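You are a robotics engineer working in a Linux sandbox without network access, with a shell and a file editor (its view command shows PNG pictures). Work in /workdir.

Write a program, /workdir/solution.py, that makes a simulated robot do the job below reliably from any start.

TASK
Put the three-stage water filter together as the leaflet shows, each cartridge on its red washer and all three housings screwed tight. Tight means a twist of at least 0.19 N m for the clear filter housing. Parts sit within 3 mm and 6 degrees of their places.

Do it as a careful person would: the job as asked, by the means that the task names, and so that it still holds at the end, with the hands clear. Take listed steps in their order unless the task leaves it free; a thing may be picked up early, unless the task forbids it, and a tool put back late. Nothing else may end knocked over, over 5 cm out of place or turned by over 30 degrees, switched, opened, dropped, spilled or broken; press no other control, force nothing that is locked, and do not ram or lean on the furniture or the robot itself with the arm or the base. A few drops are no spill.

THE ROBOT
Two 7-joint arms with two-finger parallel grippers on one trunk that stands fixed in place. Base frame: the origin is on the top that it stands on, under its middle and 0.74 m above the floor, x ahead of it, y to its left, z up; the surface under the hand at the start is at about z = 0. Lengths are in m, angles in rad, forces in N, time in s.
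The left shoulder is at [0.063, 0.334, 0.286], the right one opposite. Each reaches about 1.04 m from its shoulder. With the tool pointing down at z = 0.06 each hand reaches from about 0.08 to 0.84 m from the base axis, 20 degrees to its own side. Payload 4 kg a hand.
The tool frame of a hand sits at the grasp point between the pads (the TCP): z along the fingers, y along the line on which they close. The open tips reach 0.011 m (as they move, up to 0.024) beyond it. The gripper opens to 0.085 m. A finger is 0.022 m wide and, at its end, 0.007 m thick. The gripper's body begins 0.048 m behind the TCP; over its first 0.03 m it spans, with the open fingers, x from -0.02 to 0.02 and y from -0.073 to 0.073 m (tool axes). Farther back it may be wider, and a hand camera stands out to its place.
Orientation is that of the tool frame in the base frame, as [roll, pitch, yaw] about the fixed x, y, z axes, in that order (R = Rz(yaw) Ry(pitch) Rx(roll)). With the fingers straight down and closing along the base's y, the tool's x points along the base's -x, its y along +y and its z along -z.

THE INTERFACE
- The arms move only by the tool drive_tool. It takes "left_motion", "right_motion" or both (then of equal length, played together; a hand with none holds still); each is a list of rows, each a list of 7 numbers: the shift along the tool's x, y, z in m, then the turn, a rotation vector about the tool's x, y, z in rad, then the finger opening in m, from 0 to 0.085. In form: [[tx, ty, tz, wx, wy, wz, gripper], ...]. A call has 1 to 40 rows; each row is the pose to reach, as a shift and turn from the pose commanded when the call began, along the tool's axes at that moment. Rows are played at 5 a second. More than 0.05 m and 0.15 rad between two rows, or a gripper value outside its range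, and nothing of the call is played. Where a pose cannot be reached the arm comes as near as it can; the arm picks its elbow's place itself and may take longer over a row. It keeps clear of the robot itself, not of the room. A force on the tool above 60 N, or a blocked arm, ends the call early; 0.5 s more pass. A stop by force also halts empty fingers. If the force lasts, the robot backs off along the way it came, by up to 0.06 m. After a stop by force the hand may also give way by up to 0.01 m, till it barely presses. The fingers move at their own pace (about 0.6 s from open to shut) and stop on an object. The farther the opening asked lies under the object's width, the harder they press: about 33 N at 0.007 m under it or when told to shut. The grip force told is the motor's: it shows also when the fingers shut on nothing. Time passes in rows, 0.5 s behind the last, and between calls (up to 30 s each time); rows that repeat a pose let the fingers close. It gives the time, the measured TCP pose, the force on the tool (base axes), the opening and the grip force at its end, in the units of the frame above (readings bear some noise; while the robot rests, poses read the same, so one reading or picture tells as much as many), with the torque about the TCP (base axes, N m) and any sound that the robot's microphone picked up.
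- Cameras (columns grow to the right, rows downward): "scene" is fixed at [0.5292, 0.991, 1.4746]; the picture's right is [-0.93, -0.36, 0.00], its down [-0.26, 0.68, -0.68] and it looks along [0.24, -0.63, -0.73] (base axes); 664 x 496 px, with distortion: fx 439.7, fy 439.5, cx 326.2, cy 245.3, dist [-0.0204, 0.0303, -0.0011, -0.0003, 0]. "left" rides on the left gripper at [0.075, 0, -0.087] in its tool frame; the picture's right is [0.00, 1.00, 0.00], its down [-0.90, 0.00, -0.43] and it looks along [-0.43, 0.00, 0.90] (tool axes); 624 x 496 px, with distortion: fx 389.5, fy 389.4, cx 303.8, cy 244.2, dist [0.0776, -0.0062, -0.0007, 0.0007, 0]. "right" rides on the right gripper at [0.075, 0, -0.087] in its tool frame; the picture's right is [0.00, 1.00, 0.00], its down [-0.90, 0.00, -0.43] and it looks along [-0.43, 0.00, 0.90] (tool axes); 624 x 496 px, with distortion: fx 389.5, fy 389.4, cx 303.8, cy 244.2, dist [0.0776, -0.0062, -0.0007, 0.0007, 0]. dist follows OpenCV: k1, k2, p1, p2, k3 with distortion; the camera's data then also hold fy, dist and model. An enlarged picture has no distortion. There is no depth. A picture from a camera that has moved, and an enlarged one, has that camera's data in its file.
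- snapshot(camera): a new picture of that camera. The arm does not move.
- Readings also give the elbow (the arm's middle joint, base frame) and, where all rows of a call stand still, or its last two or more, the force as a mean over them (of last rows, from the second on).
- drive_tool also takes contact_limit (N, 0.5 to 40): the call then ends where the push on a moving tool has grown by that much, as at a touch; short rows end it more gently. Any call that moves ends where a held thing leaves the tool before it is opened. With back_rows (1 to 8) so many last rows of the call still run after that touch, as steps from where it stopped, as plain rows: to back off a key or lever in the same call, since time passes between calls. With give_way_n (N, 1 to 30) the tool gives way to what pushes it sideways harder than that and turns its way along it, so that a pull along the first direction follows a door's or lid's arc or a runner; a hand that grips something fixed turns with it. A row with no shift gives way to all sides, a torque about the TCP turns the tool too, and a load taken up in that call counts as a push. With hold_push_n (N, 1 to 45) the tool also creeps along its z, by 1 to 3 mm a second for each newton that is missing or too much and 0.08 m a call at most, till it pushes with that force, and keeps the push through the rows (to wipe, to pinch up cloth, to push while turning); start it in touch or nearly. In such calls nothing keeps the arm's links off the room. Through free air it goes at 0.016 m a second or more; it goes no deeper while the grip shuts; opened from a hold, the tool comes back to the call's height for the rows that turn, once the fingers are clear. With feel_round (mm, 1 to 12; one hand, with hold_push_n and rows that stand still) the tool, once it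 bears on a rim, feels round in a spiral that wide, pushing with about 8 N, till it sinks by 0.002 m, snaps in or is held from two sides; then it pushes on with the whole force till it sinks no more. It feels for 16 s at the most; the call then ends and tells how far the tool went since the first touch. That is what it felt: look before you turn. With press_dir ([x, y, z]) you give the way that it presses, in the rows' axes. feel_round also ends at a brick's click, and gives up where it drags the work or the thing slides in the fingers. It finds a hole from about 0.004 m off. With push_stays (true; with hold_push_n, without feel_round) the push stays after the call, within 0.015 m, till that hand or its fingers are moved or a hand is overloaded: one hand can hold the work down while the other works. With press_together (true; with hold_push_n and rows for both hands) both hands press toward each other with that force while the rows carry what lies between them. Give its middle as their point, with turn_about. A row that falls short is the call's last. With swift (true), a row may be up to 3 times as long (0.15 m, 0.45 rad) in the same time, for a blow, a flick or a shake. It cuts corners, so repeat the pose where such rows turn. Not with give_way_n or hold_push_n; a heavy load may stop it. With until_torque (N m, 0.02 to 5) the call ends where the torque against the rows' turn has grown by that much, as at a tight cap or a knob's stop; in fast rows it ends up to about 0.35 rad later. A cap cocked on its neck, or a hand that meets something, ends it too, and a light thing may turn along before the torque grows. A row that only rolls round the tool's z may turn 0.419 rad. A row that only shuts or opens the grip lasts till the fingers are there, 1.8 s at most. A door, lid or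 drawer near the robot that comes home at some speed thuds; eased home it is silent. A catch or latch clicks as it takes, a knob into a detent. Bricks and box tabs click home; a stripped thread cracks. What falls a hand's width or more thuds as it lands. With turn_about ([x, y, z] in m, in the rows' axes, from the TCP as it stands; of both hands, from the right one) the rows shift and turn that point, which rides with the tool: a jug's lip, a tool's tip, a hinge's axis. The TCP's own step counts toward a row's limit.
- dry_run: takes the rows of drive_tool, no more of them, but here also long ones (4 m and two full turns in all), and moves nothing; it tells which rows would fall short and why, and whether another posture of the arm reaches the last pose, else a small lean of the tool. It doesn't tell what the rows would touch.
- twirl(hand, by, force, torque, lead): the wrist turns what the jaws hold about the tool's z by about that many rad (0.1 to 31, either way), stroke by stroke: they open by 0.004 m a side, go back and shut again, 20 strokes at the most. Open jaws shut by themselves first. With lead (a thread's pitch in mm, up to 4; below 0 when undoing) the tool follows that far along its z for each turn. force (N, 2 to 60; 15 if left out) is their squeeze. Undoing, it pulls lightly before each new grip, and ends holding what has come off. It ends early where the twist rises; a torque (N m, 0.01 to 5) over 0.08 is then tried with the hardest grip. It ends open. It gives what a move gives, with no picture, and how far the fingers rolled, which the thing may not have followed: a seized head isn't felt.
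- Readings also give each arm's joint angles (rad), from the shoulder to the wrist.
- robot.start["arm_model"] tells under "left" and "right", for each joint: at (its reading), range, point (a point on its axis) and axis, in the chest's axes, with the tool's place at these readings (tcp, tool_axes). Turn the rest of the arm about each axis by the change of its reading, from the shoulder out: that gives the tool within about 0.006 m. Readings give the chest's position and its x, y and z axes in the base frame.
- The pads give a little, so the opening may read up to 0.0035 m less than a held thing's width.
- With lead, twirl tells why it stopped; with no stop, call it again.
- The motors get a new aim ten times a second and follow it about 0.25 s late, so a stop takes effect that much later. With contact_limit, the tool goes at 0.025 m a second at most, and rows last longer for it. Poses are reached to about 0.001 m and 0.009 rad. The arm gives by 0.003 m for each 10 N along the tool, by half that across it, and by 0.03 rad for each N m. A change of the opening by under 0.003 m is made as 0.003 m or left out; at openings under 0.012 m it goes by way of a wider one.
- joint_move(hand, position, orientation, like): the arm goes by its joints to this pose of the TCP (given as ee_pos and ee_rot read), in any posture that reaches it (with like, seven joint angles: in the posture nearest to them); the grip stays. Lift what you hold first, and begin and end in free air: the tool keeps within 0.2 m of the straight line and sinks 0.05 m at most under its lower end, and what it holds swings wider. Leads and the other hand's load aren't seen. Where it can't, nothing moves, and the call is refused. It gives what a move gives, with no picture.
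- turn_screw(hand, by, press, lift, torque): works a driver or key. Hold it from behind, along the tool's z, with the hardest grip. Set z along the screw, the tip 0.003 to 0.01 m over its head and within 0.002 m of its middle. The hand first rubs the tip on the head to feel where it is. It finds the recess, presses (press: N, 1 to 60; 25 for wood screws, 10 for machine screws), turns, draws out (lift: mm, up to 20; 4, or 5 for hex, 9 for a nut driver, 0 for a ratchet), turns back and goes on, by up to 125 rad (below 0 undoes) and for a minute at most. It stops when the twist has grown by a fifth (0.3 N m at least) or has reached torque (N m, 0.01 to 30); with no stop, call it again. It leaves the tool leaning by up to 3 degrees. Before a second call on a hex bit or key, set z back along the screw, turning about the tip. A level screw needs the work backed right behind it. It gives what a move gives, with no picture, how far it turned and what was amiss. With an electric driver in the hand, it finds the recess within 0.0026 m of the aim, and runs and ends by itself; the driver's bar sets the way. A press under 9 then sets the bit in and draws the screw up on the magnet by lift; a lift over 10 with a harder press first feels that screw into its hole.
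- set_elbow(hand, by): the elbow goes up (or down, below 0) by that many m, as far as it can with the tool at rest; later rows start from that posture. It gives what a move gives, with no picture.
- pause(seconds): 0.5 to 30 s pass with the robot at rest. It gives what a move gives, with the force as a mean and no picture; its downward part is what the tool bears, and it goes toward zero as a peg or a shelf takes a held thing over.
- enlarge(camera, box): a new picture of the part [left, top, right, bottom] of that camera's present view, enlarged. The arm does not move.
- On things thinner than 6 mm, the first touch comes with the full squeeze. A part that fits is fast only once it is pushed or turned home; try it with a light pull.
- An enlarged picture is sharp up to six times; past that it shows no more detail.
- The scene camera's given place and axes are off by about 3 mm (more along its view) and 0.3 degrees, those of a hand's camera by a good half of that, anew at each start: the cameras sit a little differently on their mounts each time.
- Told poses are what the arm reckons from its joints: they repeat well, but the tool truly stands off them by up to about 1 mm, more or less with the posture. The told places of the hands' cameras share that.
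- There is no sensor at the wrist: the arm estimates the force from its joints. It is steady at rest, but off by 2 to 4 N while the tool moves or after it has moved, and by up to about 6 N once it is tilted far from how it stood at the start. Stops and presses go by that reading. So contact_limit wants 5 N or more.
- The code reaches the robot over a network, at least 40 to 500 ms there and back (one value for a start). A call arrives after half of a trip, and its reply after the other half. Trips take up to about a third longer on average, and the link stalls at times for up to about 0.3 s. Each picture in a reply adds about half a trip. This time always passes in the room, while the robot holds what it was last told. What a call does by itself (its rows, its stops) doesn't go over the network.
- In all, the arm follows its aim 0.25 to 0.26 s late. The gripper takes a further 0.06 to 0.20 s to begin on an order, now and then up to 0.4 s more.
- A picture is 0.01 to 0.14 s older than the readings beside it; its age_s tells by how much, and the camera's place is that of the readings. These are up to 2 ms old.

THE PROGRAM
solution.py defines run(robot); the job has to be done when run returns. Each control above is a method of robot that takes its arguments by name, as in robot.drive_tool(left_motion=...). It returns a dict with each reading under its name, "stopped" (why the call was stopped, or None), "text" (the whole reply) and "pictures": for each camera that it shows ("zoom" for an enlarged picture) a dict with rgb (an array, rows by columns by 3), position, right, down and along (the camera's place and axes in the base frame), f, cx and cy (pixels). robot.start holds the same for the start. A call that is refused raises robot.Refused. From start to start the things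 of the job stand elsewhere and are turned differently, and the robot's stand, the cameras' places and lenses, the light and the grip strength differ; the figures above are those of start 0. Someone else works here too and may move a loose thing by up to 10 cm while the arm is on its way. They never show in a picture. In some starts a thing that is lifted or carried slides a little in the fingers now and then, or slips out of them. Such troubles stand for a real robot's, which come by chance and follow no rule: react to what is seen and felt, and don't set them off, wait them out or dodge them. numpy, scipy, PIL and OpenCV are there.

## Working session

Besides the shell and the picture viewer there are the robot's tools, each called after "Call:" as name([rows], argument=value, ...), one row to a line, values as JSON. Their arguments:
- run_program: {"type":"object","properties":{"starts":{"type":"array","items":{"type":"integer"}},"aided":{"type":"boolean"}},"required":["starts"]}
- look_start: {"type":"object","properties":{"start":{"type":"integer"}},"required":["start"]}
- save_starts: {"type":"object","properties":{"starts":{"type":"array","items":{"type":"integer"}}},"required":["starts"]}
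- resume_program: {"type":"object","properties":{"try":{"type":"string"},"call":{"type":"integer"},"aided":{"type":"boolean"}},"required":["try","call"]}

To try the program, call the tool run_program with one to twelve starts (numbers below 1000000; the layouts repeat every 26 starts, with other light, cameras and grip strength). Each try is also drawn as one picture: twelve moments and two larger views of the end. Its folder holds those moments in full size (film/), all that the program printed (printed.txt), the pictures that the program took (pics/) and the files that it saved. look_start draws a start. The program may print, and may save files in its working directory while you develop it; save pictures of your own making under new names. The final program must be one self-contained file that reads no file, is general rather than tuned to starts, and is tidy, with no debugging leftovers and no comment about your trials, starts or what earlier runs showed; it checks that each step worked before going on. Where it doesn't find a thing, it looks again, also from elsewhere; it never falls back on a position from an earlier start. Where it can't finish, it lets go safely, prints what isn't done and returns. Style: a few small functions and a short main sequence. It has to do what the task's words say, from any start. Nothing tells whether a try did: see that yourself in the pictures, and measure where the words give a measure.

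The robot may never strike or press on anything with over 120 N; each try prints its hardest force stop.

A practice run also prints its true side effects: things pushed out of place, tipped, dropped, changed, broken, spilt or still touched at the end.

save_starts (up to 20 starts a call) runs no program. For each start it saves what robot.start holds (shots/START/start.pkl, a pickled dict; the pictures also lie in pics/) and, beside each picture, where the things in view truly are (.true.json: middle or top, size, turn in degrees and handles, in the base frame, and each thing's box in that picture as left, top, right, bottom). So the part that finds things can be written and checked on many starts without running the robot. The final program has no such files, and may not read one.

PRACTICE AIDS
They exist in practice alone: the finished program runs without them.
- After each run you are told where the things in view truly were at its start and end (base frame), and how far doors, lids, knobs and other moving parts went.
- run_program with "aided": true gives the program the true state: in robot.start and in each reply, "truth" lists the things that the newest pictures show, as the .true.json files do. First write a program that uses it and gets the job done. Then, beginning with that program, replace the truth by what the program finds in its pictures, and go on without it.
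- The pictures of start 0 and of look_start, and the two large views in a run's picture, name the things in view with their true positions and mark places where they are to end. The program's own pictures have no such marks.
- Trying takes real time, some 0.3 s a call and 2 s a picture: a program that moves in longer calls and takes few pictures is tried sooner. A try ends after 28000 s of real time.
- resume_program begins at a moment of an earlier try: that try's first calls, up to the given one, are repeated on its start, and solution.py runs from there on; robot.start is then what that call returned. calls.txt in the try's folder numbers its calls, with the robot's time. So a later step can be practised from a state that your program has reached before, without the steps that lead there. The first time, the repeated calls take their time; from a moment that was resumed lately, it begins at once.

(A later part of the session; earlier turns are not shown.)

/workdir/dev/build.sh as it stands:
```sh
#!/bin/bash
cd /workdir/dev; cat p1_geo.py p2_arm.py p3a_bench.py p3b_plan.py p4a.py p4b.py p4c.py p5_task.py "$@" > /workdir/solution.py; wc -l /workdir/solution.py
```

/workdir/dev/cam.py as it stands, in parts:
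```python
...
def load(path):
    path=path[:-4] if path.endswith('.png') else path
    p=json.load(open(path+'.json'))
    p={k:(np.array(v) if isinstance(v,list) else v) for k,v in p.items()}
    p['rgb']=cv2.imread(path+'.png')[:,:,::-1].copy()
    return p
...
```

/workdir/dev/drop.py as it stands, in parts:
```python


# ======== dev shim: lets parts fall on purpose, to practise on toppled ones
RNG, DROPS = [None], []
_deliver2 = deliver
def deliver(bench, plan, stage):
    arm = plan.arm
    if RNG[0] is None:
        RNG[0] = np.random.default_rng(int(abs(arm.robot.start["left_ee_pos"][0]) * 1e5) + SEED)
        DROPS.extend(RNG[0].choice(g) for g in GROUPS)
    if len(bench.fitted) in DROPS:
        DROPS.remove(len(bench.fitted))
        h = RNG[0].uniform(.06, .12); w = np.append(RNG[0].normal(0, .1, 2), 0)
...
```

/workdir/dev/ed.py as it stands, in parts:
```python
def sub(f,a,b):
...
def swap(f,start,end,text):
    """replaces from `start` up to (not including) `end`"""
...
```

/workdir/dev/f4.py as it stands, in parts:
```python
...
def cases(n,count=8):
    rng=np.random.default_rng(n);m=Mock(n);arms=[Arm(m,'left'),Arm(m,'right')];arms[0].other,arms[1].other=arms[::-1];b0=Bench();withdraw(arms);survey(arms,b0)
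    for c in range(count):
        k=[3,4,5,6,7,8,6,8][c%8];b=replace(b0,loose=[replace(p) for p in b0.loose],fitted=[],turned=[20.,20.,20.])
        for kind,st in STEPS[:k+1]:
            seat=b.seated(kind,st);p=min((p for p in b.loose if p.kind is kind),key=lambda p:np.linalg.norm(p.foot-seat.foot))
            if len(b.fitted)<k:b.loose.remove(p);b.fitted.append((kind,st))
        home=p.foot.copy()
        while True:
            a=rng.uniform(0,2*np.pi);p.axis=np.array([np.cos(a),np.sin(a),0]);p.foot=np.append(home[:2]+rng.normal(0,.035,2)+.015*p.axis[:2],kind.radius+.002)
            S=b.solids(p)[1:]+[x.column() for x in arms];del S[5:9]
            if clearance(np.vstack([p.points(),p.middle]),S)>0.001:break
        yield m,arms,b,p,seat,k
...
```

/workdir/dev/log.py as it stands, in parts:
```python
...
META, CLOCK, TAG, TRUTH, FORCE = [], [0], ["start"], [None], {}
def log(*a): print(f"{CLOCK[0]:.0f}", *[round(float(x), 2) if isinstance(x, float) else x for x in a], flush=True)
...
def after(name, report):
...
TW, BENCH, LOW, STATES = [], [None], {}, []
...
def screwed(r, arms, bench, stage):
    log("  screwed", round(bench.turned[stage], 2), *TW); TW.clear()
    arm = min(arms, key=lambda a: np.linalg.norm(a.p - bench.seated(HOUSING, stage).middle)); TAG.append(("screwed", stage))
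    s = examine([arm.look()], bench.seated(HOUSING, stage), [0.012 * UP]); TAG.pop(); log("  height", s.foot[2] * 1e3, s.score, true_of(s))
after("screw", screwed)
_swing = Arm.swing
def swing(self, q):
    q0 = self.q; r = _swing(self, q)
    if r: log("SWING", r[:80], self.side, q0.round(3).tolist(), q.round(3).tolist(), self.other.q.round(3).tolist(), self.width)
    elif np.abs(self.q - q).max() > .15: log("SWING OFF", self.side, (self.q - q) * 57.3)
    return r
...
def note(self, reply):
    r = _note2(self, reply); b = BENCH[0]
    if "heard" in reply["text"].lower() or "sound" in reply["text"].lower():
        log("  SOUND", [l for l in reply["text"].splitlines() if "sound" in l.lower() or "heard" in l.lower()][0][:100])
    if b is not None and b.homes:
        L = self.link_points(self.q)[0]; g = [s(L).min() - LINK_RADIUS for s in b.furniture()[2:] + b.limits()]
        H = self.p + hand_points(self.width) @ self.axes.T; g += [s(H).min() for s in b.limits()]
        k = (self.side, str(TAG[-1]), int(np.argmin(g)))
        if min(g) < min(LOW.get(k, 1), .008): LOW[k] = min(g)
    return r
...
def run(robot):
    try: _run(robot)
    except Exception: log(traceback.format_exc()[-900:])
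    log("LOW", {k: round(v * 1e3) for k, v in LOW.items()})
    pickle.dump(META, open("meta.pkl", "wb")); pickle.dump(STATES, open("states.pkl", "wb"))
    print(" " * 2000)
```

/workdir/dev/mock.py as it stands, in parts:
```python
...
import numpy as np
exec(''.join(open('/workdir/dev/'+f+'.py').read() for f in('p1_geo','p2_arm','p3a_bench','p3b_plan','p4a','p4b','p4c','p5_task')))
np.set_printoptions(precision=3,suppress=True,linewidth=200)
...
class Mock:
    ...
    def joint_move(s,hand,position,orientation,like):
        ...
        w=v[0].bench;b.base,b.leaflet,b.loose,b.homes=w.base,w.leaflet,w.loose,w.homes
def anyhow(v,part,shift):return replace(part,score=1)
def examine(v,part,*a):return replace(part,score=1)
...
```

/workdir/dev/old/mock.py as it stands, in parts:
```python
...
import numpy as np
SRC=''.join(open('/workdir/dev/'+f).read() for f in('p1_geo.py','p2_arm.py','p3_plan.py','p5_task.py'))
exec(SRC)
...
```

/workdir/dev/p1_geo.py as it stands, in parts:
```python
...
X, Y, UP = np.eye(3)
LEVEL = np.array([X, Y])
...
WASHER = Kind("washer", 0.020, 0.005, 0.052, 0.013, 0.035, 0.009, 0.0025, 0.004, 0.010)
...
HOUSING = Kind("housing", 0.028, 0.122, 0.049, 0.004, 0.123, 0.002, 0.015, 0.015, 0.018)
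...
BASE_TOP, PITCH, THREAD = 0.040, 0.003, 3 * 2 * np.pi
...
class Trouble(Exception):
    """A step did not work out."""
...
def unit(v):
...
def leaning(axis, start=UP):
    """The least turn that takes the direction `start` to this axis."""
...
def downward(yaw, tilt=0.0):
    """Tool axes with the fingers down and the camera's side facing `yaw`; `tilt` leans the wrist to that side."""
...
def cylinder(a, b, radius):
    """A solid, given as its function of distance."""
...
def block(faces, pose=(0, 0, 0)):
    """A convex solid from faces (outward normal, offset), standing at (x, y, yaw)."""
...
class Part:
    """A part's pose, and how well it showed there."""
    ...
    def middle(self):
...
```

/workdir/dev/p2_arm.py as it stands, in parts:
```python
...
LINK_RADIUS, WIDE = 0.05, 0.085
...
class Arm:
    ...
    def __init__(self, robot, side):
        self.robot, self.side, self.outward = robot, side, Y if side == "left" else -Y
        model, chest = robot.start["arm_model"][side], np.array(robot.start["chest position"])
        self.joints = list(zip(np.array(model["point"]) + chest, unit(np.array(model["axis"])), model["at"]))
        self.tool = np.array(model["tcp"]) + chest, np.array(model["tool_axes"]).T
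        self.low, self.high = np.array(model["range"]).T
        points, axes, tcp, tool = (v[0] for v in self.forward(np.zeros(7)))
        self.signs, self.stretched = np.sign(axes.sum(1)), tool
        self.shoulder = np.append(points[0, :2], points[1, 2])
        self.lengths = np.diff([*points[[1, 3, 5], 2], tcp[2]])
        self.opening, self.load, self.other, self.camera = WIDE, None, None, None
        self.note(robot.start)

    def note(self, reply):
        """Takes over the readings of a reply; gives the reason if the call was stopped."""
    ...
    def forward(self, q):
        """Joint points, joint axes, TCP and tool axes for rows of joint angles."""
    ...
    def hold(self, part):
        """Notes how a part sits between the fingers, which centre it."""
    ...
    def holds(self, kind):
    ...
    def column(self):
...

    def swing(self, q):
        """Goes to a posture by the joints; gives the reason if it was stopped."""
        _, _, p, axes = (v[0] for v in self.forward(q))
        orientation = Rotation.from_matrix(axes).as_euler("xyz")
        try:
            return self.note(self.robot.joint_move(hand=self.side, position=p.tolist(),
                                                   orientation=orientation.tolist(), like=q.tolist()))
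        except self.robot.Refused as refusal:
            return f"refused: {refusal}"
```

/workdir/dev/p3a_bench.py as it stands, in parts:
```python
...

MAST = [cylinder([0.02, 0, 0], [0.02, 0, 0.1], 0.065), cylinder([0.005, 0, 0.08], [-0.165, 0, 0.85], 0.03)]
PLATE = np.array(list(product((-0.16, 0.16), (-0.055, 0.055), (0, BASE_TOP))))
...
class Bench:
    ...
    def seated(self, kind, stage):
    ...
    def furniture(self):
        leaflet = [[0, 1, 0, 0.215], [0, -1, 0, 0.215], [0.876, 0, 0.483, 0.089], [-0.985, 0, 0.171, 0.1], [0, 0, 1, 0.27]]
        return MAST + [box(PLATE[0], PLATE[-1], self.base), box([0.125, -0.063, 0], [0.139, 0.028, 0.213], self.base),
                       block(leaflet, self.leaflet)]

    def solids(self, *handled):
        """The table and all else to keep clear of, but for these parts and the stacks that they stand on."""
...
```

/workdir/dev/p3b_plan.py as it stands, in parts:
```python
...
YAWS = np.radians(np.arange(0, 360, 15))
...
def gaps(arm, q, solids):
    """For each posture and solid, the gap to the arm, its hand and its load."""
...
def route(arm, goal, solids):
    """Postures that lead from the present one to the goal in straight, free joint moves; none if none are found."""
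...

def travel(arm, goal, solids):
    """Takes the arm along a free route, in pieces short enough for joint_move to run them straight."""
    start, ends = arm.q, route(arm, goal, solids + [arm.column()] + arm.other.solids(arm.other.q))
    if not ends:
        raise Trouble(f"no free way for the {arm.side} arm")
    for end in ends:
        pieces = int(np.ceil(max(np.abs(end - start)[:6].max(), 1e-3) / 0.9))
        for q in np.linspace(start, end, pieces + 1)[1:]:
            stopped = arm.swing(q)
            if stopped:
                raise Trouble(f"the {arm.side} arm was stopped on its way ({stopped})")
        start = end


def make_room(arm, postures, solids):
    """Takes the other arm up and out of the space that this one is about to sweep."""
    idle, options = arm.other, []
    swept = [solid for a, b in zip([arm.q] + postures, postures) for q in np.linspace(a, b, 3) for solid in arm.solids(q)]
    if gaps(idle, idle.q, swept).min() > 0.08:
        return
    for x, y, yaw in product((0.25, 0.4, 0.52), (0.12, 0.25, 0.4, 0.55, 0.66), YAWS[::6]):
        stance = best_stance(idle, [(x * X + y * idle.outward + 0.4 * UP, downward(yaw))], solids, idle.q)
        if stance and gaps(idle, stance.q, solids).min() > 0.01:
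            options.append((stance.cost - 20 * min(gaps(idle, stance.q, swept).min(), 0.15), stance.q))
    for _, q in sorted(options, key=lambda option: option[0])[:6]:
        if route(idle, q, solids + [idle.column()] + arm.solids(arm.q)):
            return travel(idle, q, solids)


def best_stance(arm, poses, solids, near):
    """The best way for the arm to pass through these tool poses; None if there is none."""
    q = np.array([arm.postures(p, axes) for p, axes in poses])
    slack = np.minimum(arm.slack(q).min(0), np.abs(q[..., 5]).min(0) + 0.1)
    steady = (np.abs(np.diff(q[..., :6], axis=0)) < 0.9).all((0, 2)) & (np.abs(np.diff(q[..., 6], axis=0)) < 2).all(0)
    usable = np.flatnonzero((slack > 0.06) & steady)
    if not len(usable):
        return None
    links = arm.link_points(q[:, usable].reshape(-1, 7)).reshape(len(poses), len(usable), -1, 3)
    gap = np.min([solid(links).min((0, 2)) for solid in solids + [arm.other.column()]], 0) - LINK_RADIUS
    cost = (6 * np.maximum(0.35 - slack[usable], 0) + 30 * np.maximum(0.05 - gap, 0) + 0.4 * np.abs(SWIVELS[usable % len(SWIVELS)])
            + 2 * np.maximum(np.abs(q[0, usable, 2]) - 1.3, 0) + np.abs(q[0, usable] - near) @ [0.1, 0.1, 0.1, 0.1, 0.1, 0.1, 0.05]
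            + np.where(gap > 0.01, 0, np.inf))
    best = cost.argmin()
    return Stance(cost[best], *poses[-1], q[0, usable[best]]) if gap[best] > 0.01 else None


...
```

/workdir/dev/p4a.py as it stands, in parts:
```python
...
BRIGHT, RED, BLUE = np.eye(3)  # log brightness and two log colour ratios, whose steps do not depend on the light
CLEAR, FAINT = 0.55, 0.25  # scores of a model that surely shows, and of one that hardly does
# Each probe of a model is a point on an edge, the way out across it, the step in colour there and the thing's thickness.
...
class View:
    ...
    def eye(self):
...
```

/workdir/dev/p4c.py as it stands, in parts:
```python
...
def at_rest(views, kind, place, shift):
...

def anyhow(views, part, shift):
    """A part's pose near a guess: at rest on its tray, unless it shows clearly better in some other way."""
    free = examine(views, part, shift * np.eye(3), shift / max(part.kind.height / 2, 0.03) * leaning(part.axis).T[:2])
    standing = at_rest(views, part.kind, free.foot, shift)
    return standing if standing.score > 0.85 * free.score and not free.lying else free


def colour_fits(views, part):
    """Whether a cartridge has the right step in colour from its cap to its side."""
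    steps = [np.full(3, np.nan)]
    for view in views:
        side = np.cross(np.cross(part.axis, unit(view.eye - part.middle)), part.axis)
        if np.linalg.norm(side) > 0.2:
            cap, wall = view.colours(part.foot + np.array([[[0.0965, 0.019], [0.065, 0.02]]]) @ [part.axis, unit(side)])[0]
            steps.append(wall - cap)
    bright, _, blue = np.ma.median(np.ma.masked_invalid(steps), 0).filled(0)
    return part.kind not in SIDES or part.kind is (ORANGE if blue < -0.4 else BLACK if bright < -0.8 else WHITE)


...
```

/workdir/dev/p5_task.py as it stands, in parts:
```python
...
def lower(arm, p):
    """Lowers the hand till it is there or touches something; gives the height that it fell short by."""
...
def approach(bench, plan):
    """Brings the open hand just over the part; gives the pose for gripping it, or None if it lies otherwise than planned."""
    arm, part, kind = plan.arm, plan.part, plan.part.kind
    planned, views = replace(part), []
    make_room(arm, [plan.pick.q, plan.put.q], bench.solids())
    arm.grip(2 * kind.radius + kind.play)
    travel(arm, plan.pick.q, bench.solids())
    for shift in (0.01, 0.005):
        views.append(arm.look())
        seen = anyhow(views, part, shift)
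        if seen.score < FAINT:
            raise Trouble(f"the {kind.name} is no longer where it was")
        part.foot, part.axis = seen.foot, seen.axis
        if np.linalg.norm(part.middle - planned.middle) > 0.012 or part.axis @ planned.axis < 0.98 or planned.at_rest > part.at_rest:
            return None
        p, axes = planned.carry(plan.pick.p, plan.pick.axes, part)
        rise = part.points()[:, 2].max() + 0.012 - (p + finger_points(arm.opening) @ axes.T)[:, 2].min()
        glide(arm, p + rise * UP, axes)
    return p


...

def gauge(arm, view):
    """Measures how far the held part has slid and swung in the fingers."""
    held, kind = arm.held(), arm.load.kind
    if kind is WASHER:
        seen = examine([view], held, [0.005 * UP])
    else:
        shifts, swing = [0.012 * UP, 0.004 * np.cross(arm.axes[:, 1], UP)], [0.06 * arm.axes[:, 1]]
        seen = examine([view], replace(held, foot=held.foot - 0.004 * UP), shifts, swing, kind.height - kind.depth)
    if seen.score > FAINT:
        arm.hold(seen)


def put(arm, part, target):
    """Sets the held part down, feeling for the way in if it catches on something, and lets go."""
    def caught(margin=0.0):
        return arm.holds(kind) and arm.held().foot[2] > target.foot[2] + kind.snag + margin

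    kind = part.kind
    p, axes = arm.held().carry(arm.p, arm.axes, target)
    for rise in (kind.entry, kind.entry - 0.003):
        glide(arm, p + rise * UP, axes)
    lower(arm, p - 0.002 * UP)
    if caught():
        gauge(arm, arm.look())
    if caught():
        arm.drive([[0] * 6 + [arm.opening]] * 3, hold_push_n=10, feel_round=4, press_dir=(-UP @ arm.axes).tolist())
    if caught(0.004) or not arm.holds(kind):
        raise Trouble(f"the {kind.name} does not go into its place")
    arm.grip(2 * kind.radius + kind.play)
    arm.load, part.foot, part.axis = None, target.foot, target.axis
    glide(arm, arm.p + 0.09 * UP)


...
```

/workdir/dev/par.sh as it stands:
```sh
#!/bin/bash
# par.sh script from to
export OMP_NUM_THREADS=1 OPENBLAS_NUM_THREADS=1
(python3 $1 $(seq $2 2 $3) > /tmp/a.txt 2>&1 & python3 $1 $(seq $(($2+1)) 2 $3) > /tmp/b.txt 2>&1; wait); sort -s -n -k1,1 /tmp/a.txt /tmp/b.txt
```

```bash
cd /workdir/dev && cat > /tmp/e.py <<'E'
import sys; sys.path.insert(0,'/workdir/dev')
from ed import *
swap('p2_arm.py','    def swing(',None,'''    def swing(self, q, halvings=2):
        """Goes to a posture by the joints, in halves if that is refused; gives the reason if it was stopped."""
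        _, _, p, axes = (v[0] for v in self.forward(q))
        orientation = Rotation.from_matrix(axes).as_euler("xyz")
        try:
            return self.note(self.robot.joint_move(hand=self.side, position=p.tolist(),
                                                   orientation=orientation.tolist(), like=q.tolist()))
        except self.robot.Refused as refusal:
            if not halvings:
                return f"refused: {refusal}"
        return self.swing((self.q + q) / 2, halvings - 1) or self.swing(q, halvings - 1)
''')
sub('p2_arm.py','self.opening, self.load, self.other, self.camera = WIDE, None, None, None\n','''self.opening, self.load, self.other, self.camera = WIDE, None, None, None
        self.shunned = []  # postures that it failed to get to
''')
swap('p3b_plan.py','def travel','def best_stance','''def travel(arm, goal, solids):
    """Takes the arm along a free route, in pieces short enough for joint_move to run them straight."""
    def fail(reason):
        arm.shunned.append(goal)
        raise Trouble(f"the {arm.side} arm does not get on ({reason})")

    start = arm.q
    for end in route(arm, goal, solids + [arm.column()] + arm.other.solids(arm.other.q)) or fail("no free way"):
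        pieces = 1 + int(np.linalg.norm((end - start) * [1, 1, 1, 1, 1, 1, 0.7]) / 1.15)
        for q in np.linspace(start, end, pieces + 1)[1:]:
            stopped = arm.swing(q)
            if stopped or np.abs(arm.q - q).max() > 1:
                fail(stopped or "it took another posture")
        start = end


def make_room(arm, postures, solids):
    """Takes the other arm up and out of the space that this one is about to sweep."""
    idle, options = arm.other, []
    swept = [solid for a, b in zip([arm.q] + postures, postures) for q in np.linspace(a, b, 3) for solid in arm.solids(q)]
    if gaps(idle, idle.q, swept).min() > 0.08:
        return
    for x, y, yaw in product((0.25, 0.4, 0.52), (0.12, 0.25, 0.4, 0.55, 0.66), YAWS[::6]):
        stance = best_stance(idle, [(x * X + y * idle.outward + 0.4 * UP, downward(yaw))], solids, idle.q)
        if stance and gaps(idle, stance.q, solids).min() > 0.01:
            options.append((stance.cost + 150 * (np.maximum(0.15 - gaps(idle, stance.q, swept), 0) ** 2).sum(), stance.q))
    for _, q in sorted(options, key=lambda option: option[0])[:6]:
        if route(idle, q, solids + [idle.column()] + arm.solids(arm.q)):
            return travel(idle, q, solids)


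''')
sub('p3b_plan.py',"+ np.where(gap > 0.01, 0, np.inf))","+ sum(3 * (np.abs(q[0, usable] - bad).max(1) < 0.4) for bad in arm.shunned) + np.where(gap > 0.01, 0, np.inf))")
sub('p3a_bench.py','''MAST = [cylinder([0.02, 0, 0], [0.02, 0, 0.1], 0.065), cylinder([0.005, 0, 0.08], [-0.165, 0, 0.85], 0.03)]''',
'''# The robot's mast, and the unseen room behind it
REAR = [cylinder([0.02, 0, 0], [0.02, 0, 0.1], 0.065), cylinder([0.005, 0, 0.08], [-0.165, 0, 0.85], 0.03), block([[1, 0, 0, -0.2]])]''')
sub('p3a_bench.py','return MAST + ','return REAR + ')
sub('p5_task.py','MAST + ','REAR + ')
swap('p4c.py','def anyhow','def colour_fits','''def anyhow(views, part, shift):
    """A part's pose near a guess: standing on its tray or lying level, unless it shows clearly better in some other way."""
    kind, angle = part.kind, shift / max(part.kind.height / 2, 0.03)
    free = examine(views, part, shift * np.eye(3), angle * leaning(part.axis).T[:2])
    if part.lying:
        axis = unit(part.axis * [1, 1, 0])
        level = Part(kind, np.append(part.middle[:2], kind.radius + 0.003) - kind.height / 2 * axis, axis)
        settled = examine(views, level, shift * LEVEL, [angle * UP])
    else:
        settled = at_rest(views, kind, free.foot, shift)
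    return settled if settled.score > 0.85 * free.score else free


''')
swap('p5_task.py','def gauge','def put','''def gauge(arm, view):
    """Measures how far the held part has slid and swung in the fingers."""
    held, kind = arm.held(), arm.load.kind
    if kind is WASHER:
        seen = examine([view], held, [0.005 * UP])
    else:
        shifts, swing = [0.012 * UP, 0.004 * np.cross(arm.axes[:, 1], UP)], [0.06 * arm.axes[:, 1]]
        seen = examine([view], replace(held, foot=held.foot - 0.004 * UP), shifts, swing, -arm.load.foot @ arm.load.axis)
    if seen.score > (FAINT if kind is WASHER else FAIR):
        arm.hold(seen)


''')
sub('p4a.py','CLEAR, FAINT = 0.55, 0.25  # scores of a model that surely shows, and of one that hardly does','CLEAR, FAIR, FAINT = 0.55, 0.45, 0.25  # scores, from a model that surely shows down to one that hardly does')
sub('p5_task.py','''        return arm.holds(kind) and arm.held().foot[2] > target.foot[2] + kind.snag + margin

    kind = part.kind
''','''        return arm.holds(kind) and arm.held().middle[2] > target.middle[2] + snag + margin

    kind = part.kind
    snag = kind.snag if target.foot[2] > BASE_TOP else 0.009
''')
sub('p5_task.py','lower(arm, p - 0.002 * UP)','lower(arm, p - 0.005 * UP)')
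sub('p5_task.py','''        if seen.score < FAINT:
            raise Trouble(f"the {kind.name} is no longer where it was")
        part.foot, part.axis = seen.foot, seen.axis
''','''        if seen.score > (FAIR if part.lying else FAINT):
            part.foot, part.axis = seen.foot, seen.axis
        elif not part.lying:
            raise Trouble(f"the {kind.name} is no longer where it was")
''')
swap('log.py','    arm = min(arms, key=lambda a: np.linalg.norm(a.p - bench.seated(HOUSING','after("screw"','')
sub('log.py','def swing(self, q):\n    q0 = self.q; r = _swing(self, q)','def swing(self, q, halvings=2):\n    q0 = self.q; r = _swing(self, q, halvings)\n    if halvings == 1: log("HALVED")')
sub('log.py','np.abs(self.q - q).max() > .15','np.abs(self.q - q).max() > .3')
sub('log.py','b.furniture()[2:]','b.furniture()[3:]')
sub('log.py','if min(g) < min(LOW.get(k, 1), .008): LOW[k] = min(g)','if min(g) < min(LOW.get(k, [1])[0], .004): LOW[k] = (min(g), round(CLOCK[0]), self.q.round(2).tolist())')
sub('log.py','{k: round(v * 1e3) for','{k: (round(v[0] * 1e3), *v[1:]) for')
sub('f4.py','del S[5:9]','del S[6:10]')
E
python3 /tmp/e.py; ./par.sh mock.py 0 25 | cut -c1-100; ./par.sh f3.py 22 25
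```

```text
0 [16, 'The filter is assembled.'] sim 500s calls 337 cpu 6s []
1 [12, 'The filter is assembled.'] sim 537s calls 350 cpu 9s []
2 [12, 'The filter is assembled.'] sim 564s calls 365 cpu 12s ['limit left [ 1.32  0.97 -0.14  0.23 
3 [12, 'The filter is assembled.'] sim 540s calls 348 cpu 9s []
4 [12, 'The filter is assembled.'] sim 555s calls 354 cpu 10s []
5 [12, 'The filter is assembled.'] sim 560s calls 366 cpu 13s []
6 [12, 'The filter is assembled.'] sim 558s calls 354 cpu 10s []
7 [12, 'The filter is assembled.'] sim 565s calls 358 cpu 11s ['limit right [ 1.37  0.99  0.13  0.25
8 [12, 'The filter is assembled.'] sim 551s calls 351 cpu 10s []
9 [12, 'The filter is assembled.'] sim 535s calls 350 cpu 10s []
10 [12, 'The filter is assembled.'] sim 559s calls 357 cpu 14s []
11 [12, 'The filter is assembled.'] sim 542s calls 350 cpu 10s []
12 [8, 'The filter is assembled.'] sim 468s calls 327 cpu 6s []
13 [12, 'The filter is assembled.'] sim 557s calls 355 cpu 10s []
14 [12, 'The filter is assembled.'] sim 561s calls 358 cpu 10s []
15 [12, 'The filter is assembled.'] sim 562s calls 360 cpu 17s []
16 [12, 'The filter is assembled.'] sim 557s calls 354 cpu 11s []
17 [12, 'The filter is assembled.'] sim 525s calls 345 cpu 10s []
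18 [12, 'The filter is assembled.'] sim 546s calls 350 cpu 11s ['limit right [ 1.35  0.99  0.14  0.2
19 [12, 'The filter is assembled.'] sim 547s calls 351 cpu 12s ['limit right [ 1.35  1.09  0.11  0.2
20 [12, 'The filter is assembled.'] sim 545s calls 351 cpu 12s []
21 [12, 'The filter is assembled.'] sim 542s calls 354 cpu 13s []
22 [12, 'The filter is assembled.'] sim 535s calls 351 cpu 11s []
23 [12, 'The filter is assembled.'] sim 544s calls 350 cpu 11s []
24 [12, 'The filter is assembled.'] sim 570s calls 377 cpu 11s []
25 [12, 'The filter is assembled.'] sim 562s calls 370 cpu 10s []
22 right [0.234 0.08  0.023] -> [0.246 0.049 0.004] pick z [ 0.195 -0.448 -0.872] put z [ 0.75  -0.433 -0.5  ] cost 2.697914417278878 1.2243421971405577 3s
22 fitted []
23 right [0.224 0.294 0.018] -> [0.175 0.185 0.024] pick z [-0.462  0.195 -0.865] put z [ 0.5   -0.    -0.866] cost 1.2726107882575 1.1558421275904247 9s
23 fitted []
24 left [0.319 0.061 0.018] -> [0.224 0.045 0.004] pick z [-0.135  0.704 -0.697] put z [-0.612 -0.354 -0.707] cost 1.893117632118252 0.7307237758277234 5s
24 fitted []
25 right [0.289 0.078 0.025] -> [0.285 0.052 0.004] pick z [-0.074 -0.26  -0.963] put z [ 0.837 -0.483 -0.259] cost 1.2312130120367306 1.6832201427873923 3s
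25 fitted []
```

```bash
cd /workdir/dev && ./par.sh f2.py 22 25 | grep -v "tilt 0 vs"; echo 'SEED, GROUPS = 1, ([0, 1, 2], [3, 4, 5, 6, 7, 8])' > seed2.py; sed -i '1i\\' seed2.py; ./build.sh log.py drop.py seed2.py
```

```text
22 14s
22     black cartridge [233.87  79.77  23.  ] 0.54 err [-0.4  1.5 -0. ] tilt 90 vs 90 yaw -156.0 vs 114
23 12s
23     orange cartridge [224.61 292.2   23.  ] 0.73 err [ 0.4 -1.8  4. ] tilt 90 vs 90 yaw 67.0 vs 158
24 15s
24     black cartridge [318.91  61.31  23.  ] 0.63 err [-1.7 -0.8  4. ] tilt 90 vs 90 yaw 11.0 vs -79
25 14s
25     black cartridge [289.45  77.81  23.  ] 0.66 err [0.1 0.9 0. ] tilt 90 vs 90 yaw 164.0 vs 74
1205 /workdir/solution.py
```

Call:
run_program(starts=[1,5,12,22], aided=true)

```text
start 1: the program ran to its end; ended at 1654 s after 790 calls; force stops 0; side effects: none; picture: runs/026_start1/film.png
truly, at the start (base frame, m): water filter base middle [0.23, -0.198, 0.106], turned -93.0 degrees; red sealing washer middle [0.132, 0.185, 0.016], turned -90.0 degrees; red sealing washer middle [0.132, 0.045, 0.016], turned -90.0 degrees; white sediment cartridge middle [0.225, 0.115, 0.054], turned -90.0 degrees; black carbon cartridge middle [0.225, 0.045, 0.054], turned -90.0 degrees; orange resin cartridge middle [0.225, 0.185, 0.054], turned -90.0 degrees; clear filter housing middle [0.27, -0.512, 0.065], turned -82.0 degrees; clear filter housing middle [0.19, -0.586, 0.065], turned -82.0 degrees; water filter leaflet middle [0.491, -0.27, 0.133], turned -94.0 degrees; housing tray middle [0.225, -0.518, 0.007], turned -82.0 degrees
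truly, at the end (base frame, m): water filter base middle [0.23, -0.198, 0.106], turned -93.0 degrees; red sealing washer middle [0.228, -0.258, 0.055], turned 101.0 degrees; black carbon cartridge middle [0.231, -0.174, 0.107], turned -70.0 degrees; orange resin cartridge middle [0.227, -0.259, 0.107], turned 31.0 degrees; clear filter housing middle [0.227, -0.258, 0.101], turned 27.0 degrees; clear filter housing middle [0.231, -0.173, 0.101], turned -7.0 degrees; clear filter housing middle [0.188, -0.593, 0.065], turned 164.0 degrees; rack crank middle [0.3, 0.39, 0.492], turned to 0.0 degrees (shut 0.0, open 1080.0); housing tray middle [0.231, -0.517, 0.007], turned -81.0 degrees
truly, parts that move: rack crank turns from 0 (shut) to 1080 (open) degrees: 0 at the start, 0 to 0 on the way, 0 at the end
 [-0.5 -0.5  0. ]
1614   lower short 119.5 [0.1 0.5 0.1]
1614    put housing 0.68 moved [-0.1  0.4  3.9] err [ 0.1 -0.   6.4] tilt 179 vs 0.4
1632   FEEL [ 0.5 -0.8 -0.7] False
1632 TROUBLE in ('put', 'housing') the housing does not go into its place
1639    peek housing 0.75 moved [ 0.3 -0.1  4.7] err [ 0.4 -0.6  5.9] tilt 179 vs 0.5
1649   lower short 5.0 [0.4 0.8 1.9]
Giving up: the housing does not go into its place. Not done: fitting the housing of stage 1, tightening stage 1.
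1654 LOW {}

start 5: the program ran to its end; ended at 1033 s after 566 calls; force stops 0; side effects: none; picture: runs/026_start5/film.png
truly, at the start (base frame, m): water filter base middle [0.231, 0.22, 0.106], turned 76.0 degrees; red sealing washer middle [0.154, 0.589, 0.016], turned -90.0 degrees; red sealing washer middle [0.154, 0.519, 0.016], turned -90.0 degrees; red sealing washer middle [0.154, 0.449, 0.016], turned -90.0 degrees; white sediment cartridge middle [0.247, 0.519, 0.054], turned -90.0 degrees; black carbon cartridge middle [0.247, 0.449, 0.054], turned -90.0 degrees; orange resin cartridge middle [0.247, 0.589, 0.054], turned -90.0 degrees; clear filter housing middle [0.135, -0.033, 0.065], turned -90.0 degrees; clear filter housing middle [0.225, -0.095, 0.065], turned -90.0 degrees; clear filter housing middle [0.135, -0.157, 0.065], turned -90.0 degrees; rack crank middle [0.3, 0.79, 0.492], turned to 0.0 degrees (shut 0.0, open 1080.0); water filter leaflet middle [0.506, 0.249, 0.133], turned -98.0 degrees; cartridge tray middle [0.202, 0.519, 0.01], turned -90.0 degrees; housing tray middle [0.18, -0.095, 0.007], turned -90.0 degrees
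truly, at the end (base frame, m): water filter base middle [0.231, 0.219, 0.106], turned 76.0 degrees; red sealing washer middle [0.247, 0.277, 0.055], turned 129.0 degrees; red sealing washer middle [0.226, 0.195, 0.055], turned 133.0 degrees; red sealing washer middle [0.205, 0.113, 0.055], turned 135.0 degrees; white sediment cartridge middle [0.205, 0.113, 0.107], turned 161.0 degrees; black carbon cartridge middle [0.226, 0.195, 0.107], turned 180.0 degrees; orange resin cartridge middle [0.247, 0.277, 0.107], turned -131.0 degrees; clear filter housing middle [0.246, 0.278, 0.101], turned 2.0 degrees; clear filter housing middle [0.225, 0.195, 0.101], turned 61.0 degrees; clear filter housing middle [0.205, 0.113, 0.101], turned -14.0 degrees; housing tray middle [0.18, -0.095, 0.007], turned -90.0 degrees; rack crank middle [0.3, 0.79, 0.492], turned to 0.0 degrees (shut 0.0, open 1080.0); water filter leaflet middle [0.506, 0.249, 0.133], turned -98.0 degrees; cartridge tray middle [0.201, 0.52, 0.01], turned -90.0 degrees
truly, parts that move: rack crank turns from 0 (shut) to 1080 (open) degrees: 0 at the start, 0 to 0 on the way, 0 at the end
check housing 0.64 moved [0.2 0.  0. ] err [0.6 0.3 0. ]
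938   strokes right 150 tilt 0
955    screw housing 0.62 moved [-0.9 -1.1  0. ] err [-0.3 -0.8  0. ]
955    screw white cartridge 0.73 moved [0.5 0.3 0. ] err [-0.8 -0.5  0. ]
959   lower short -0.4 [-1.4 -0.4  0.1]
1031   screwed 18.9 /12 /-2 /-4 /4 /-10 /6 /10 /20 o3 o2 o-10 o0 20 28 30 31 30 67 56
The filter is assembled.
1033 LOW {('left', "('pick', 'orange cartridge')", 3): (-11, 555, [-1.62, 0.73, -0.04, 1.88, -0.42, 1.15, -0.35])}

start 12: the program ran to its end; ended at 704 s after 443 calls; force stops 0; side effects: none; picture: runs/026_start12/film.png
truly, at the start (base frame, m): water filter base middle [0.372, -0.018, 0.106], turned 90.0 degrees; red sealing washer middle [0.468, -0.385, 0.016], turned 90.0 degrees; red sealing washer middle [0.468, -0.315, 0.016], turned 90.0 degrees; red sealing washer middle [0.468, -0.245, 0.016], turned 90.0 degrees; white sediment cartridge middle [0.375, -0.315, 0.054], turned 90.0 degrees; black carbon cartridge middle [0.375, -0.245, 0.054], turned 90.0 degrees; orange resin cartridge middle [0.375, -0.385, 0.054], turned 90.0 degrees; clear filter housing middle [0.465, 0.233, 0.065], turned 90.0 degrees; clear filter housing middle [0.375, 0.295, 0.065], turned 90.0 degrees; clear filter housing middle [0.465, 0.357, 0.065], turned 90.0 degrees; rack crank middle [0.3, -0.59, 0.492], turned to 0.0 degrees (shut 0.0, open 1080.0); cartridge tray middle [0.42, -0.315, 0.01], turned 90.0 degrees; housing tray middle [0.42, 0.295, 0.007], turned 90.0 degrees; water filter leaflet middle [0.177, 0.018, 0.133], turned 93.0 degrees
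truly, at the end (base frame, m): water filter base middle [0.373, -0.018, 0.106], turned 90.0 degrees; red sealing washer middle [0.373, -0.043, 0.055], turned 135.0 degrees; red sealing washer middle [0.372, -0.128, 0.055], turned 106.0 degrees; white sediment cartridge middle [0.372, -0.128, 0.107], turned -180.0 degrees; black carbon cartridge middle [0.372, -0.043, 0.107], turned 75.0 degrees; orange resin cartridge middle [0.372, 0.042, 0.107], turned 45.0 degrees; clear filter housing middle [0.373, 0.042, 0.101], turned 47.0 degrees; clear filter housing middle [0.373, -0.043, 0.101], turned 120.0 degrees; clear filter housing middle [0.372, -0.128, 0.101], turned 15.0 degrees; rack crank middle [0.3, -0.59, 0.492], turned to 0.0 degrees (shut 0.0, open 1080.0); water filter leaflet middle [0.177, 0.018, 0.133], turned 93.0 degrees; cartridge tray middle [0.42, -0.315, 0.01], turned 90.0 degrees
truly, parts that move: rack crank turns from 0 (shut) to 1080 (open) degrees: 0 at the start, 0 to 0 on the way, 0 at the end
ridge 0.65 moved [ 0.8 -0.3  0. ] err [ 0.1 -0.9  0. ]
624   lower short 3.6 [0.6 1.5 0.4]
626    check housing 0.67 moved [0.4 1.2 0. ] err [-0.5  0.2  0. ]
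626   strokes left 150 tilt 0
630    screw housing 0.71 moved [-0.5 -0.2  0. ] err [-1.  0.  0.]
630    screw white cartridge 0.84 moved [ 0.1 -1.1  0. ] err [ 0.2 -1.   0. ]
634   lower short 0.6 [-0.1  0.9  0.9]
702   screwed 18.89 /-6 /-6 /-7 /6 /8 /-19 /-5 /19 o-10 o-1 o-11 o-12 25 19 22 28 31 47 82
The filter is assembled.
704 LOW {}

start 22: the program ran to its end; ended at 975 s after 490 calls; force stops 0; side effects: none; picture: runs/026_start22/film.png
truly, at the start (base frame, m): water filter base middle [0.233, -0.183, 0.106], turned -93.0 degrees; red sealing washer middle [0.154, 0.19, 0.016], turned -90.0 degrees; red sealing washer middle [0.153, 0.12, 0.016], turned -90.0 degrees; red sealing washer middle [0.153, 0.05, 0.016], turned -90.0 degrees; white sediment cartridge middle [0.246, 0.119, 0.054], turned -90.0 degrees; black carbon cartridge middle [0.246, 0.049, 0.054], turned -90.0 degrees; orange resin cartridge middle [0.247, 0.189, 0.054], turned -90.0 degrees; clear filter housing middle [0.185, -0.469, 0.065], turned -77.0 degrees; clear filter housing middle [0.287, -0.509, 0.065], turned -77.0 degrees; clear filter housing middle [0.213, -0.59, 0.065], turned -77.0 degrees; water filter leaflet middle [0.488, -0.071, 0.133], turned -103.0 degrees; housing tray middle [0.243, -0.519, 0.007], turned -77.0 degrees
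truly, at the end (base frame, m): water filter base middle [0.233, -0.182, 0.106], turned -93.0 degrees; red sealing washer middle [0.23, -0.242, 0.055], turned 119.0 degrees; red sealing washer middle [0.235, -0.156, 0.055], turned 168.0 degrees; red sealing washer middle [0.24, -0.073, 0.055], turned -100.0 degrees; white sediment cartridge middle [0.239, -0.072, 0.107], turned -165.0 degrees; black carbon cartridge middle [0.235, -0.156, 0.107], turned -75.0 degrees; orange resin cartridge middle [0.23, -0.242, 0.107], turned 15.0 degrees; clear filter housing middle [0.23, -0.242, 0.101], turned 30.0 degrees; clear filter housing middle [0.235, -0.157, 0.101], turned -2.0 degrees; clear filter housing middle [0.239, -0.072, 0.101], turned 43.0 degrees; rack crank middle [0.3, 0.39, 0.492], turned to 0.0 degrees (shut 0.0, open 1080.0); water filter leaflet middle [0.488, -0.071, 0.133], turned -103.0 degrees; cartridge tray middle [0.201, 0.119, 0.01], turned -90.0 degrees
truly, parts that move: rack crank turns from 0 (shut) to 1080 (open) degrees: 0 at the start, 0 to 0 on the way, 0 at the end
.6 [-0.9  0.4  1.4]
878    put housing 0.61 moved [ 0.5 -1.   1.7] err [-0.  -0.1  0.3]
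881    check housing 0.60 moved [ 0.1 -0.2  0. ] err [-0.3  0.1 -0. ]
881   strokes right 150 tilt 0
885    screw housing 0.68 moved [ 0.2 -0.5  0. ] err [-0.1 -0.4 -0. ]
885    screw white cartridge 0.82 moved [-0.5  0.6  0. ] err [-0.6  0.2  0. ]
889   lower short 0.4 [-0.6  0.5  1.5]
972   screwed 18.9 /19 /17 /21 /10 /10 /26 /10 /34 o8 o2 o0 o-7 30 43 37 29 87 120 113
The filter is assembled.
974 LOW {}
```

```bash
cd /workdir/runs && show(){ grep -v '^ *$' $1/printed.txt | grep -v '^      .*err \[[ -]*[0-2]\.[0-9]* *-\?[0-2]\.[0-9 ]* *-\?0\. *\]$' | cut -c1-150; }; f(){ show $1 | sed -n '/DROP/,$p' | grep -v "lower short -\?[0-3]\.[0-9]\|True \[\|  check \|screw [a-z]\|peek .* 0\.[3-9].*err \[[ -]*[0-2]\.[0-9]* *-\?[0-2]\.[0-9 ]* *-\?[0-2]\.[0-9 ]*\]$\|== .* to .*\(49\|57\|52\)\. \]\|strokes\|Trying\|on purpose"; }; f 026_start1 | head -42; for s in 5 12 22; do echo; f 026_start$s; done
```

```text
144   DROP 0.12 [13.8 -8.1  0. ]
145   SOUND heard: thud
215 bench 12 [ 230.4 -198.4  -92.8] 
      washer [132.  184.4  13. ] 0.61 err [-0.  -0.6 -0.5] 
      white cartridge [225.  114.9   4. ] 0.79 err [ 0.  -0.1  0. ] 
      black cartridge [225.8  45.2   4. ] 0.98 err [0.8 0.2 0. ] 
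      orange cartridge [225.1 185.1   4. ] 0.91 err [0.1 0.1 0. ] 
      housing [ 189.6 -586.1    4. ] 0.72 err [-0.4 -0.1  0. ] 
      housing [ 172. -463.    4.] 0.71 err [-0.  0.  0.] 
      housing [ 269.7 -511.7    4. ] 0.67 err [-0.3  0.3  0. ] 
      washer [160.9 153.    7.1] 0.61 err [1.9 0.1 2.6] tilt 180 vs 3.0
252   see washer 0.75 False [ 0.3  0.6 -1.4] tilt 180 vs 3.3
255   lower short 6.8 [0.3 0.3 2.5]
255 TROUBLE in ('check', 'washer', 1) the fingers do not get round the washer
328 bench 12 [ 230.4 -198.6  -92.8] 
      washer [131.9 184.2  13. ] 0.63 err [-0.1 -0.8 -0.5] 
      white cartridge [224.9 114.8   4. ] 0.79 err [-0.1 -0.2  0. ] 
      black cartridge [225.7  45.    4. ] 0.98 err [ 0.7 -0.   0. ] 
      orange cartridge [225.1 184.7   4. ] 0.91 err [ 0.1 -0.3  0. ] 
      housing [ 189.3 -586.2    4. ] 0.71 err [-0.7 -0.2  0. ] 
      housing [ 171.7 -463.2    4. ] 0.70 err [-0.3 -0.2  0. ] 
      housing [ 269.5 -511.8    4. ] 0.69 err [-0.5  0.2  0. ] 
      washer [160.8 153.    6.3] 0.61 err [1.8 0.2 1.8] tilt 180 vs 4.3
375   lower short 23.7 [1.1 0.1 0.3]
375    put washer 0.51 moved [ 0.   0.  -0.5] err [2.1 1.2 1.7]
380   FEEL [  0.6   0.6 -13.7] True
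382 == washer right  to [131.3 184.1  13. ] tilt 0 cost 0.5 0.2
399   see washer 0.76 False [ 1.3 -0.2 -3. ] tilt 180 vs 2.2
408    peek washer 0.57 moved [0.  0.  0.8] err [ 1.2  0.5 -1.3] tilt 178 vs 0.3
413   lower short 9.4 [0.1 1.1 1.3]
450    peek washer 0.68 moved [0.  0.  0.1] err [-0.5 -0.5 -0.4] tilt 180 vs 0.5
455   lower short 10.1 [1.8 0.9 2.6]
480   lower short 6.6 [ 0.3 -0.5  1.9]
512   lower short 5.3 [0.2 0.6 1.4]
542    peek washer 0.75 moved [-0.3  0.3  0. ] err [ 0.6  0.  -0.5] tilt 180 vs 0.0
547   lower short 5.2 [ 0.4 -0.8  1.8]
583    peek housing 0.71 moved [-0.2 -0.3  1. ] err [-0.8 -2.7 -3.6]
700   screwed 18.9 /6 /12 /0 /-13 /-18 /-12 /-11 /-23 /-5 /-2 /-3 /0 o-11 o-7 o-21 o-20 -4 6 10 14 11 11 53
719 SWING OFF right [18.3 -0.1 17.6  0.4  0.2  0.1 -0.9]
732   lower short 5.1 [2.9 3.  1.1]
825   screwed 18.89 /-1 /-2 /4 /-2 /1 /14 /4 /13 o-17 o-5 o-9 o-6 25 28 29 37 46 39 19
841   DROP 0.1 [-7.8 -0.1  0. ]

190   DROP 0.12 [ 0.2 13.3  0. ]
190   SOUND heard: thud
285 bench 16 [232.1 220.   75.8] 
      washer [117.9 615.4  13. ] 0.65 err [-0.1 -0.6 -1.5] tilt 180 vs 0.0 
      white cartridge [246.6 518.7   4. ] 0.78 err [-0.4 -0.3  0. ] 
      black cartridge [247.  448.9   4. ] 0.92 err [ 0.  -0.1  0. ] 
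      orange cartridge [247.1 588.5   4. ] 0.91 err [ 0.1 -0.5  0. ] 
      housing [224.9 -95.1   4. ] 0.81 err [-0.1 -0.1  0. ] 
      housing [135.3 -33.    4. ] 0.81 err [ 0.3 -0.   0. ] 
310    peek washer 0.49 moved [ 0.   0.  -1.5] err [-0.4  0.1 -2.8] tilt 180 vs 0.1
314   lower short 18.6 [ 0.8  2.7 -1.4]
314    put washer 0.72 moved [0.  0.  1.1] err [-0.8  0.3 -1.8] tilt 180 vs 0.2
322   FEEL [  0.6  -0.6 -10.6] True
362   lower short 5.9 [-0.7  2.3  1. ]
392   lower short 4.7 [-0.7  1.5  1.3]
412   DROP 0.1 [5.2 4.7 0. ]
413   SOUND heard: thud
488 SWING OFF left [18.  -0.5 17.6  0.3  0.6  0.2 -0.9]
506 bench 16 [231.4 219.8  76. ] 
      housing [224.7 -94.9   4. ] 0.82 err [-0.3  0.1  0. ] 
      housing [135.  -32.8   4. ] 0.81 err [-0.   0.2  0. ] 
      housing [ 135.2 -157.1    4. ] 0.84 err [ 0.2 -0.1  0. ] 
      orange cartridge [172.3 614.8  23. ] 0.44 err [-12.8  14.7  -8. ] tilt 103 vs 90.0
506 == orange cartridge left lying to [247.  588.5   4. ] tilt 75 cost 1.5 0.6
545   see orange cartridge 0.80 False [-0.  -1.5 -2.8] tilt 103 vs 105.0
545 == orange cartridge left lying to [247.  588.5   4. ] tilt 75 cost 1.2 1.5
554   see orange cartridge 0.65 False [  4.4  -7.3 -11.4] tilt 103 vs 114.3
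555   see orange cartridge 0.64 False [-0.3 -1.  -2. ] tilt 103 vs 104.1
582   lower short 21.6 [ 0.3 -2.3  0.6]
582    put orange cartridge 0.57 moved [ 0.2 -0.   4. ] err [0.7 0.  1.5]
586   FEEL [  0.5  -0.3 -11.9] True
588 == orange cartridge left  to [246. 278.  57.] tilt 30 cost 0.4 1.1
614 HALVED
615 HALVED
617 HALVED
619 HALVED
625    peek washer 0.66 moved [ 0.8 -0.4  0. ] err [ 0.8  0.6 -0.5] tilt 180 vs 0.0
629   lower short 5.5 [-0.5  3.7  2.7]
670   lower short 7.9 [-2.9  0.7  0.6]
670    put housing 0.52 moved [0.4 0.8 4.4] err [0.7 1.  3.3]
678   FEEL [-0.1 -0.3  0. ] True
778   screwed 18.9 /16 /-8 /0 /-4 /5 /3 /2 /9 /-15 /-6 /3 /21 o12 o1 o-14 o1 21 25 21 31 21 98 91
814   lower short 6.1 [-3.   0.7 -1.4]
894   screwed 18.9 /4 /3 /13 /-11 /1 /7 /-9 /5 o-9 o-13 o9 o9 33 28 22 37 29 32 62
935   lower short 5.0 [-2.   2.9  1.6]
1031   screwed 18.9 /12 /-2 /-4 /4 /-10 /6 /10 /20 o3 o2 o-10 o0 20 28 30 31 30 67 56
The filter is assembled.
1033 LOW {('left', "('pick', 'orange cartridge')", 3): (-11, 555, [-1.62, 0.73, -0.04, 1.88, -0.42, 1.15, -0.35])}

127   DROP 0.06 [-1.9  2.7  0. ]
173 bench 8 [372.8 -17.5  89.4] 
      washer [ 467.2 -385.6   13. ] 0.74 err [-0.8 -0.6 -0.5] 
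      white cartridge [ 374.4 -314.8    4. ] 0.63 err [-0.6  0.2  0. ] 
      black cartridge [ 374.8 -245.1    4. ] 0.96 err [-0.2 -0.1  0. ] 
      orange cartridge [ 374.4 -385.4    4. ] 0.86 err [-0.6 -0.4  0. ] 
      housing [465.8 356.3   4. ] 0.95 err [ 0.8 -0.7  0. ] 
      housing [375.9 294.8   4. ] 0.93 err [ 0.9 -0.2  0. ] 
211   lower short 8.8 [-1.6  0.9  0.6]
230    peek white cartridge 0.41 moved [ 0.3 -0.1 -0.1] err [-1.  -0.3 -4.3] tilt 0 vs 1.8
235   lower short 5.3 [-2.   0.1  1.1]
259   lower short 6.0 [-1.6  1.1 -2. ]
288   lower short 6.6 [-2.3  0.9  1.2]
320   lower short 5.2 [-0.3  0.7  0.5]
408   screwed 18.85 /-7 /8 /-11 /-4 /4 /3 /-9 /-1 /-9 /-9 /-5 /21 o-3 o-8 o-9 o-9 13 21 23 23 29 52
422   DROP 0.08 [ 0.8 -0.8  0. ]
472 bench 8 [373.  -17.4  89.3] 
      housing [466.  356.6   4. ] 1.01 err [ 1.  -0.4  0. ] 
507   lower short 5.5 [-0.5  1.1  0.3]
585   screwed 18.89 /-1 /-3 /-1 /1 /-4 /-6 /-13 /27 o-6 o-7 o-10 o-6 27 18 20 25 26 51 47
702   screwed 18.89 /-6 /-6 /-7 /6 /8 /-19 /-5 /19 o-10 o-1 o-11 o-12 25 19 22 28 31 47 82
The filter is assembled.
704 LOW {}

123   DROP 0.07 [-6.2 -3.8  0. ]
207 bench 12 [ 234.  -183.   -93.6] 
      washer [153.8  48.9  13. ] 0.72 err [ 0.8 -0.1 -0.5] 
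      washer [153.5 119.9  13. ] 0.65 err [ 0.5 -0.1 -0.5] 
      washer [154.3 190.2  13. ] 0.68 err [ 0.3  0.2 -0.5] 
      white cartridge [247.  119.3   4. ] 0.73 err [1.  0.3 0. ] 
      black cartridge [246.1  49.1   4. ] 0.97 err [0.1 0.1 0. ] 
      orange cartridge [247.4 189.1   4. ] 0.94 err [0.4 0.1 0. ] 
      housing [ 287.2 -509.     4. ] 0.75 err [ 0.2 -0.   0. ] 
      housing [ 213.1 -589.1    4. ] 0.72 err [0.1 0.9 0. ] 
255   lower short 9.6 [0.4 0.2 1.1]
288    peek washer 0.34 moved [0.  0.  0.1] err [ 0.   0.5 -0.5] tilt 3 vs 0.1
293   lower short 10.2 [ 0.1  0.3 -0.8]
326   lower short 13.2 [-1.   0.7 -0.4]
329 == white cartridge right  to [240. -73.  57.] tilt 0 cost 0.2 0.2
357   lower short 6.1 [-1.9  0.3  1.1]
396   lower short 4.8 [ 0.7 -0.7  1.9]
432   lower short 5.5 [ 1.5 -1.8  0.6]
455   DROP 0.06 [0.7 6.9 0. ]
536 bench 12 [ 234.3 -182.9  -93.9] 
      housing [ 287.1 -509.1    4. ] 0.75 err [ 0.1 -0.1  0. ] 
      housing [ 213.  -589.5    4. ] 0.73 err [0.  0.5 0. ] 
572    peek housing 0.75 moved [0.2 0.3 1.6] err [-1.1 -0.8 -2.5] tilt 0 vs 1.9
708   screwed 18.9 /2 /13 /15 /7 /9 /12 /3 /11 /16 /31 /22 /24 o23 o28 o26 o22 45 49 56 50 45 43 94
744   lower short 4.7 [-1.8 -1.7  0.8]
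843   screwed 18.89 /14 /9 /16 /12 /19 /14 /28 /32 o15 o12 o21 o19 40 46 45 54 49 54 61
878   lower short 7.6 [-0.9  0.4  1.4]
878    put housing 0.61 moved [ 0.5 -1.   1.7] err [-0.  -0.1  0.3]
972   screwed 18.9 /19 /17 /21 /10 /10 /26 /10 /34 o8 o2 o0 o-7 30 43 37 29 87 120 113
The filter is assembled.
974 LOW {}
```

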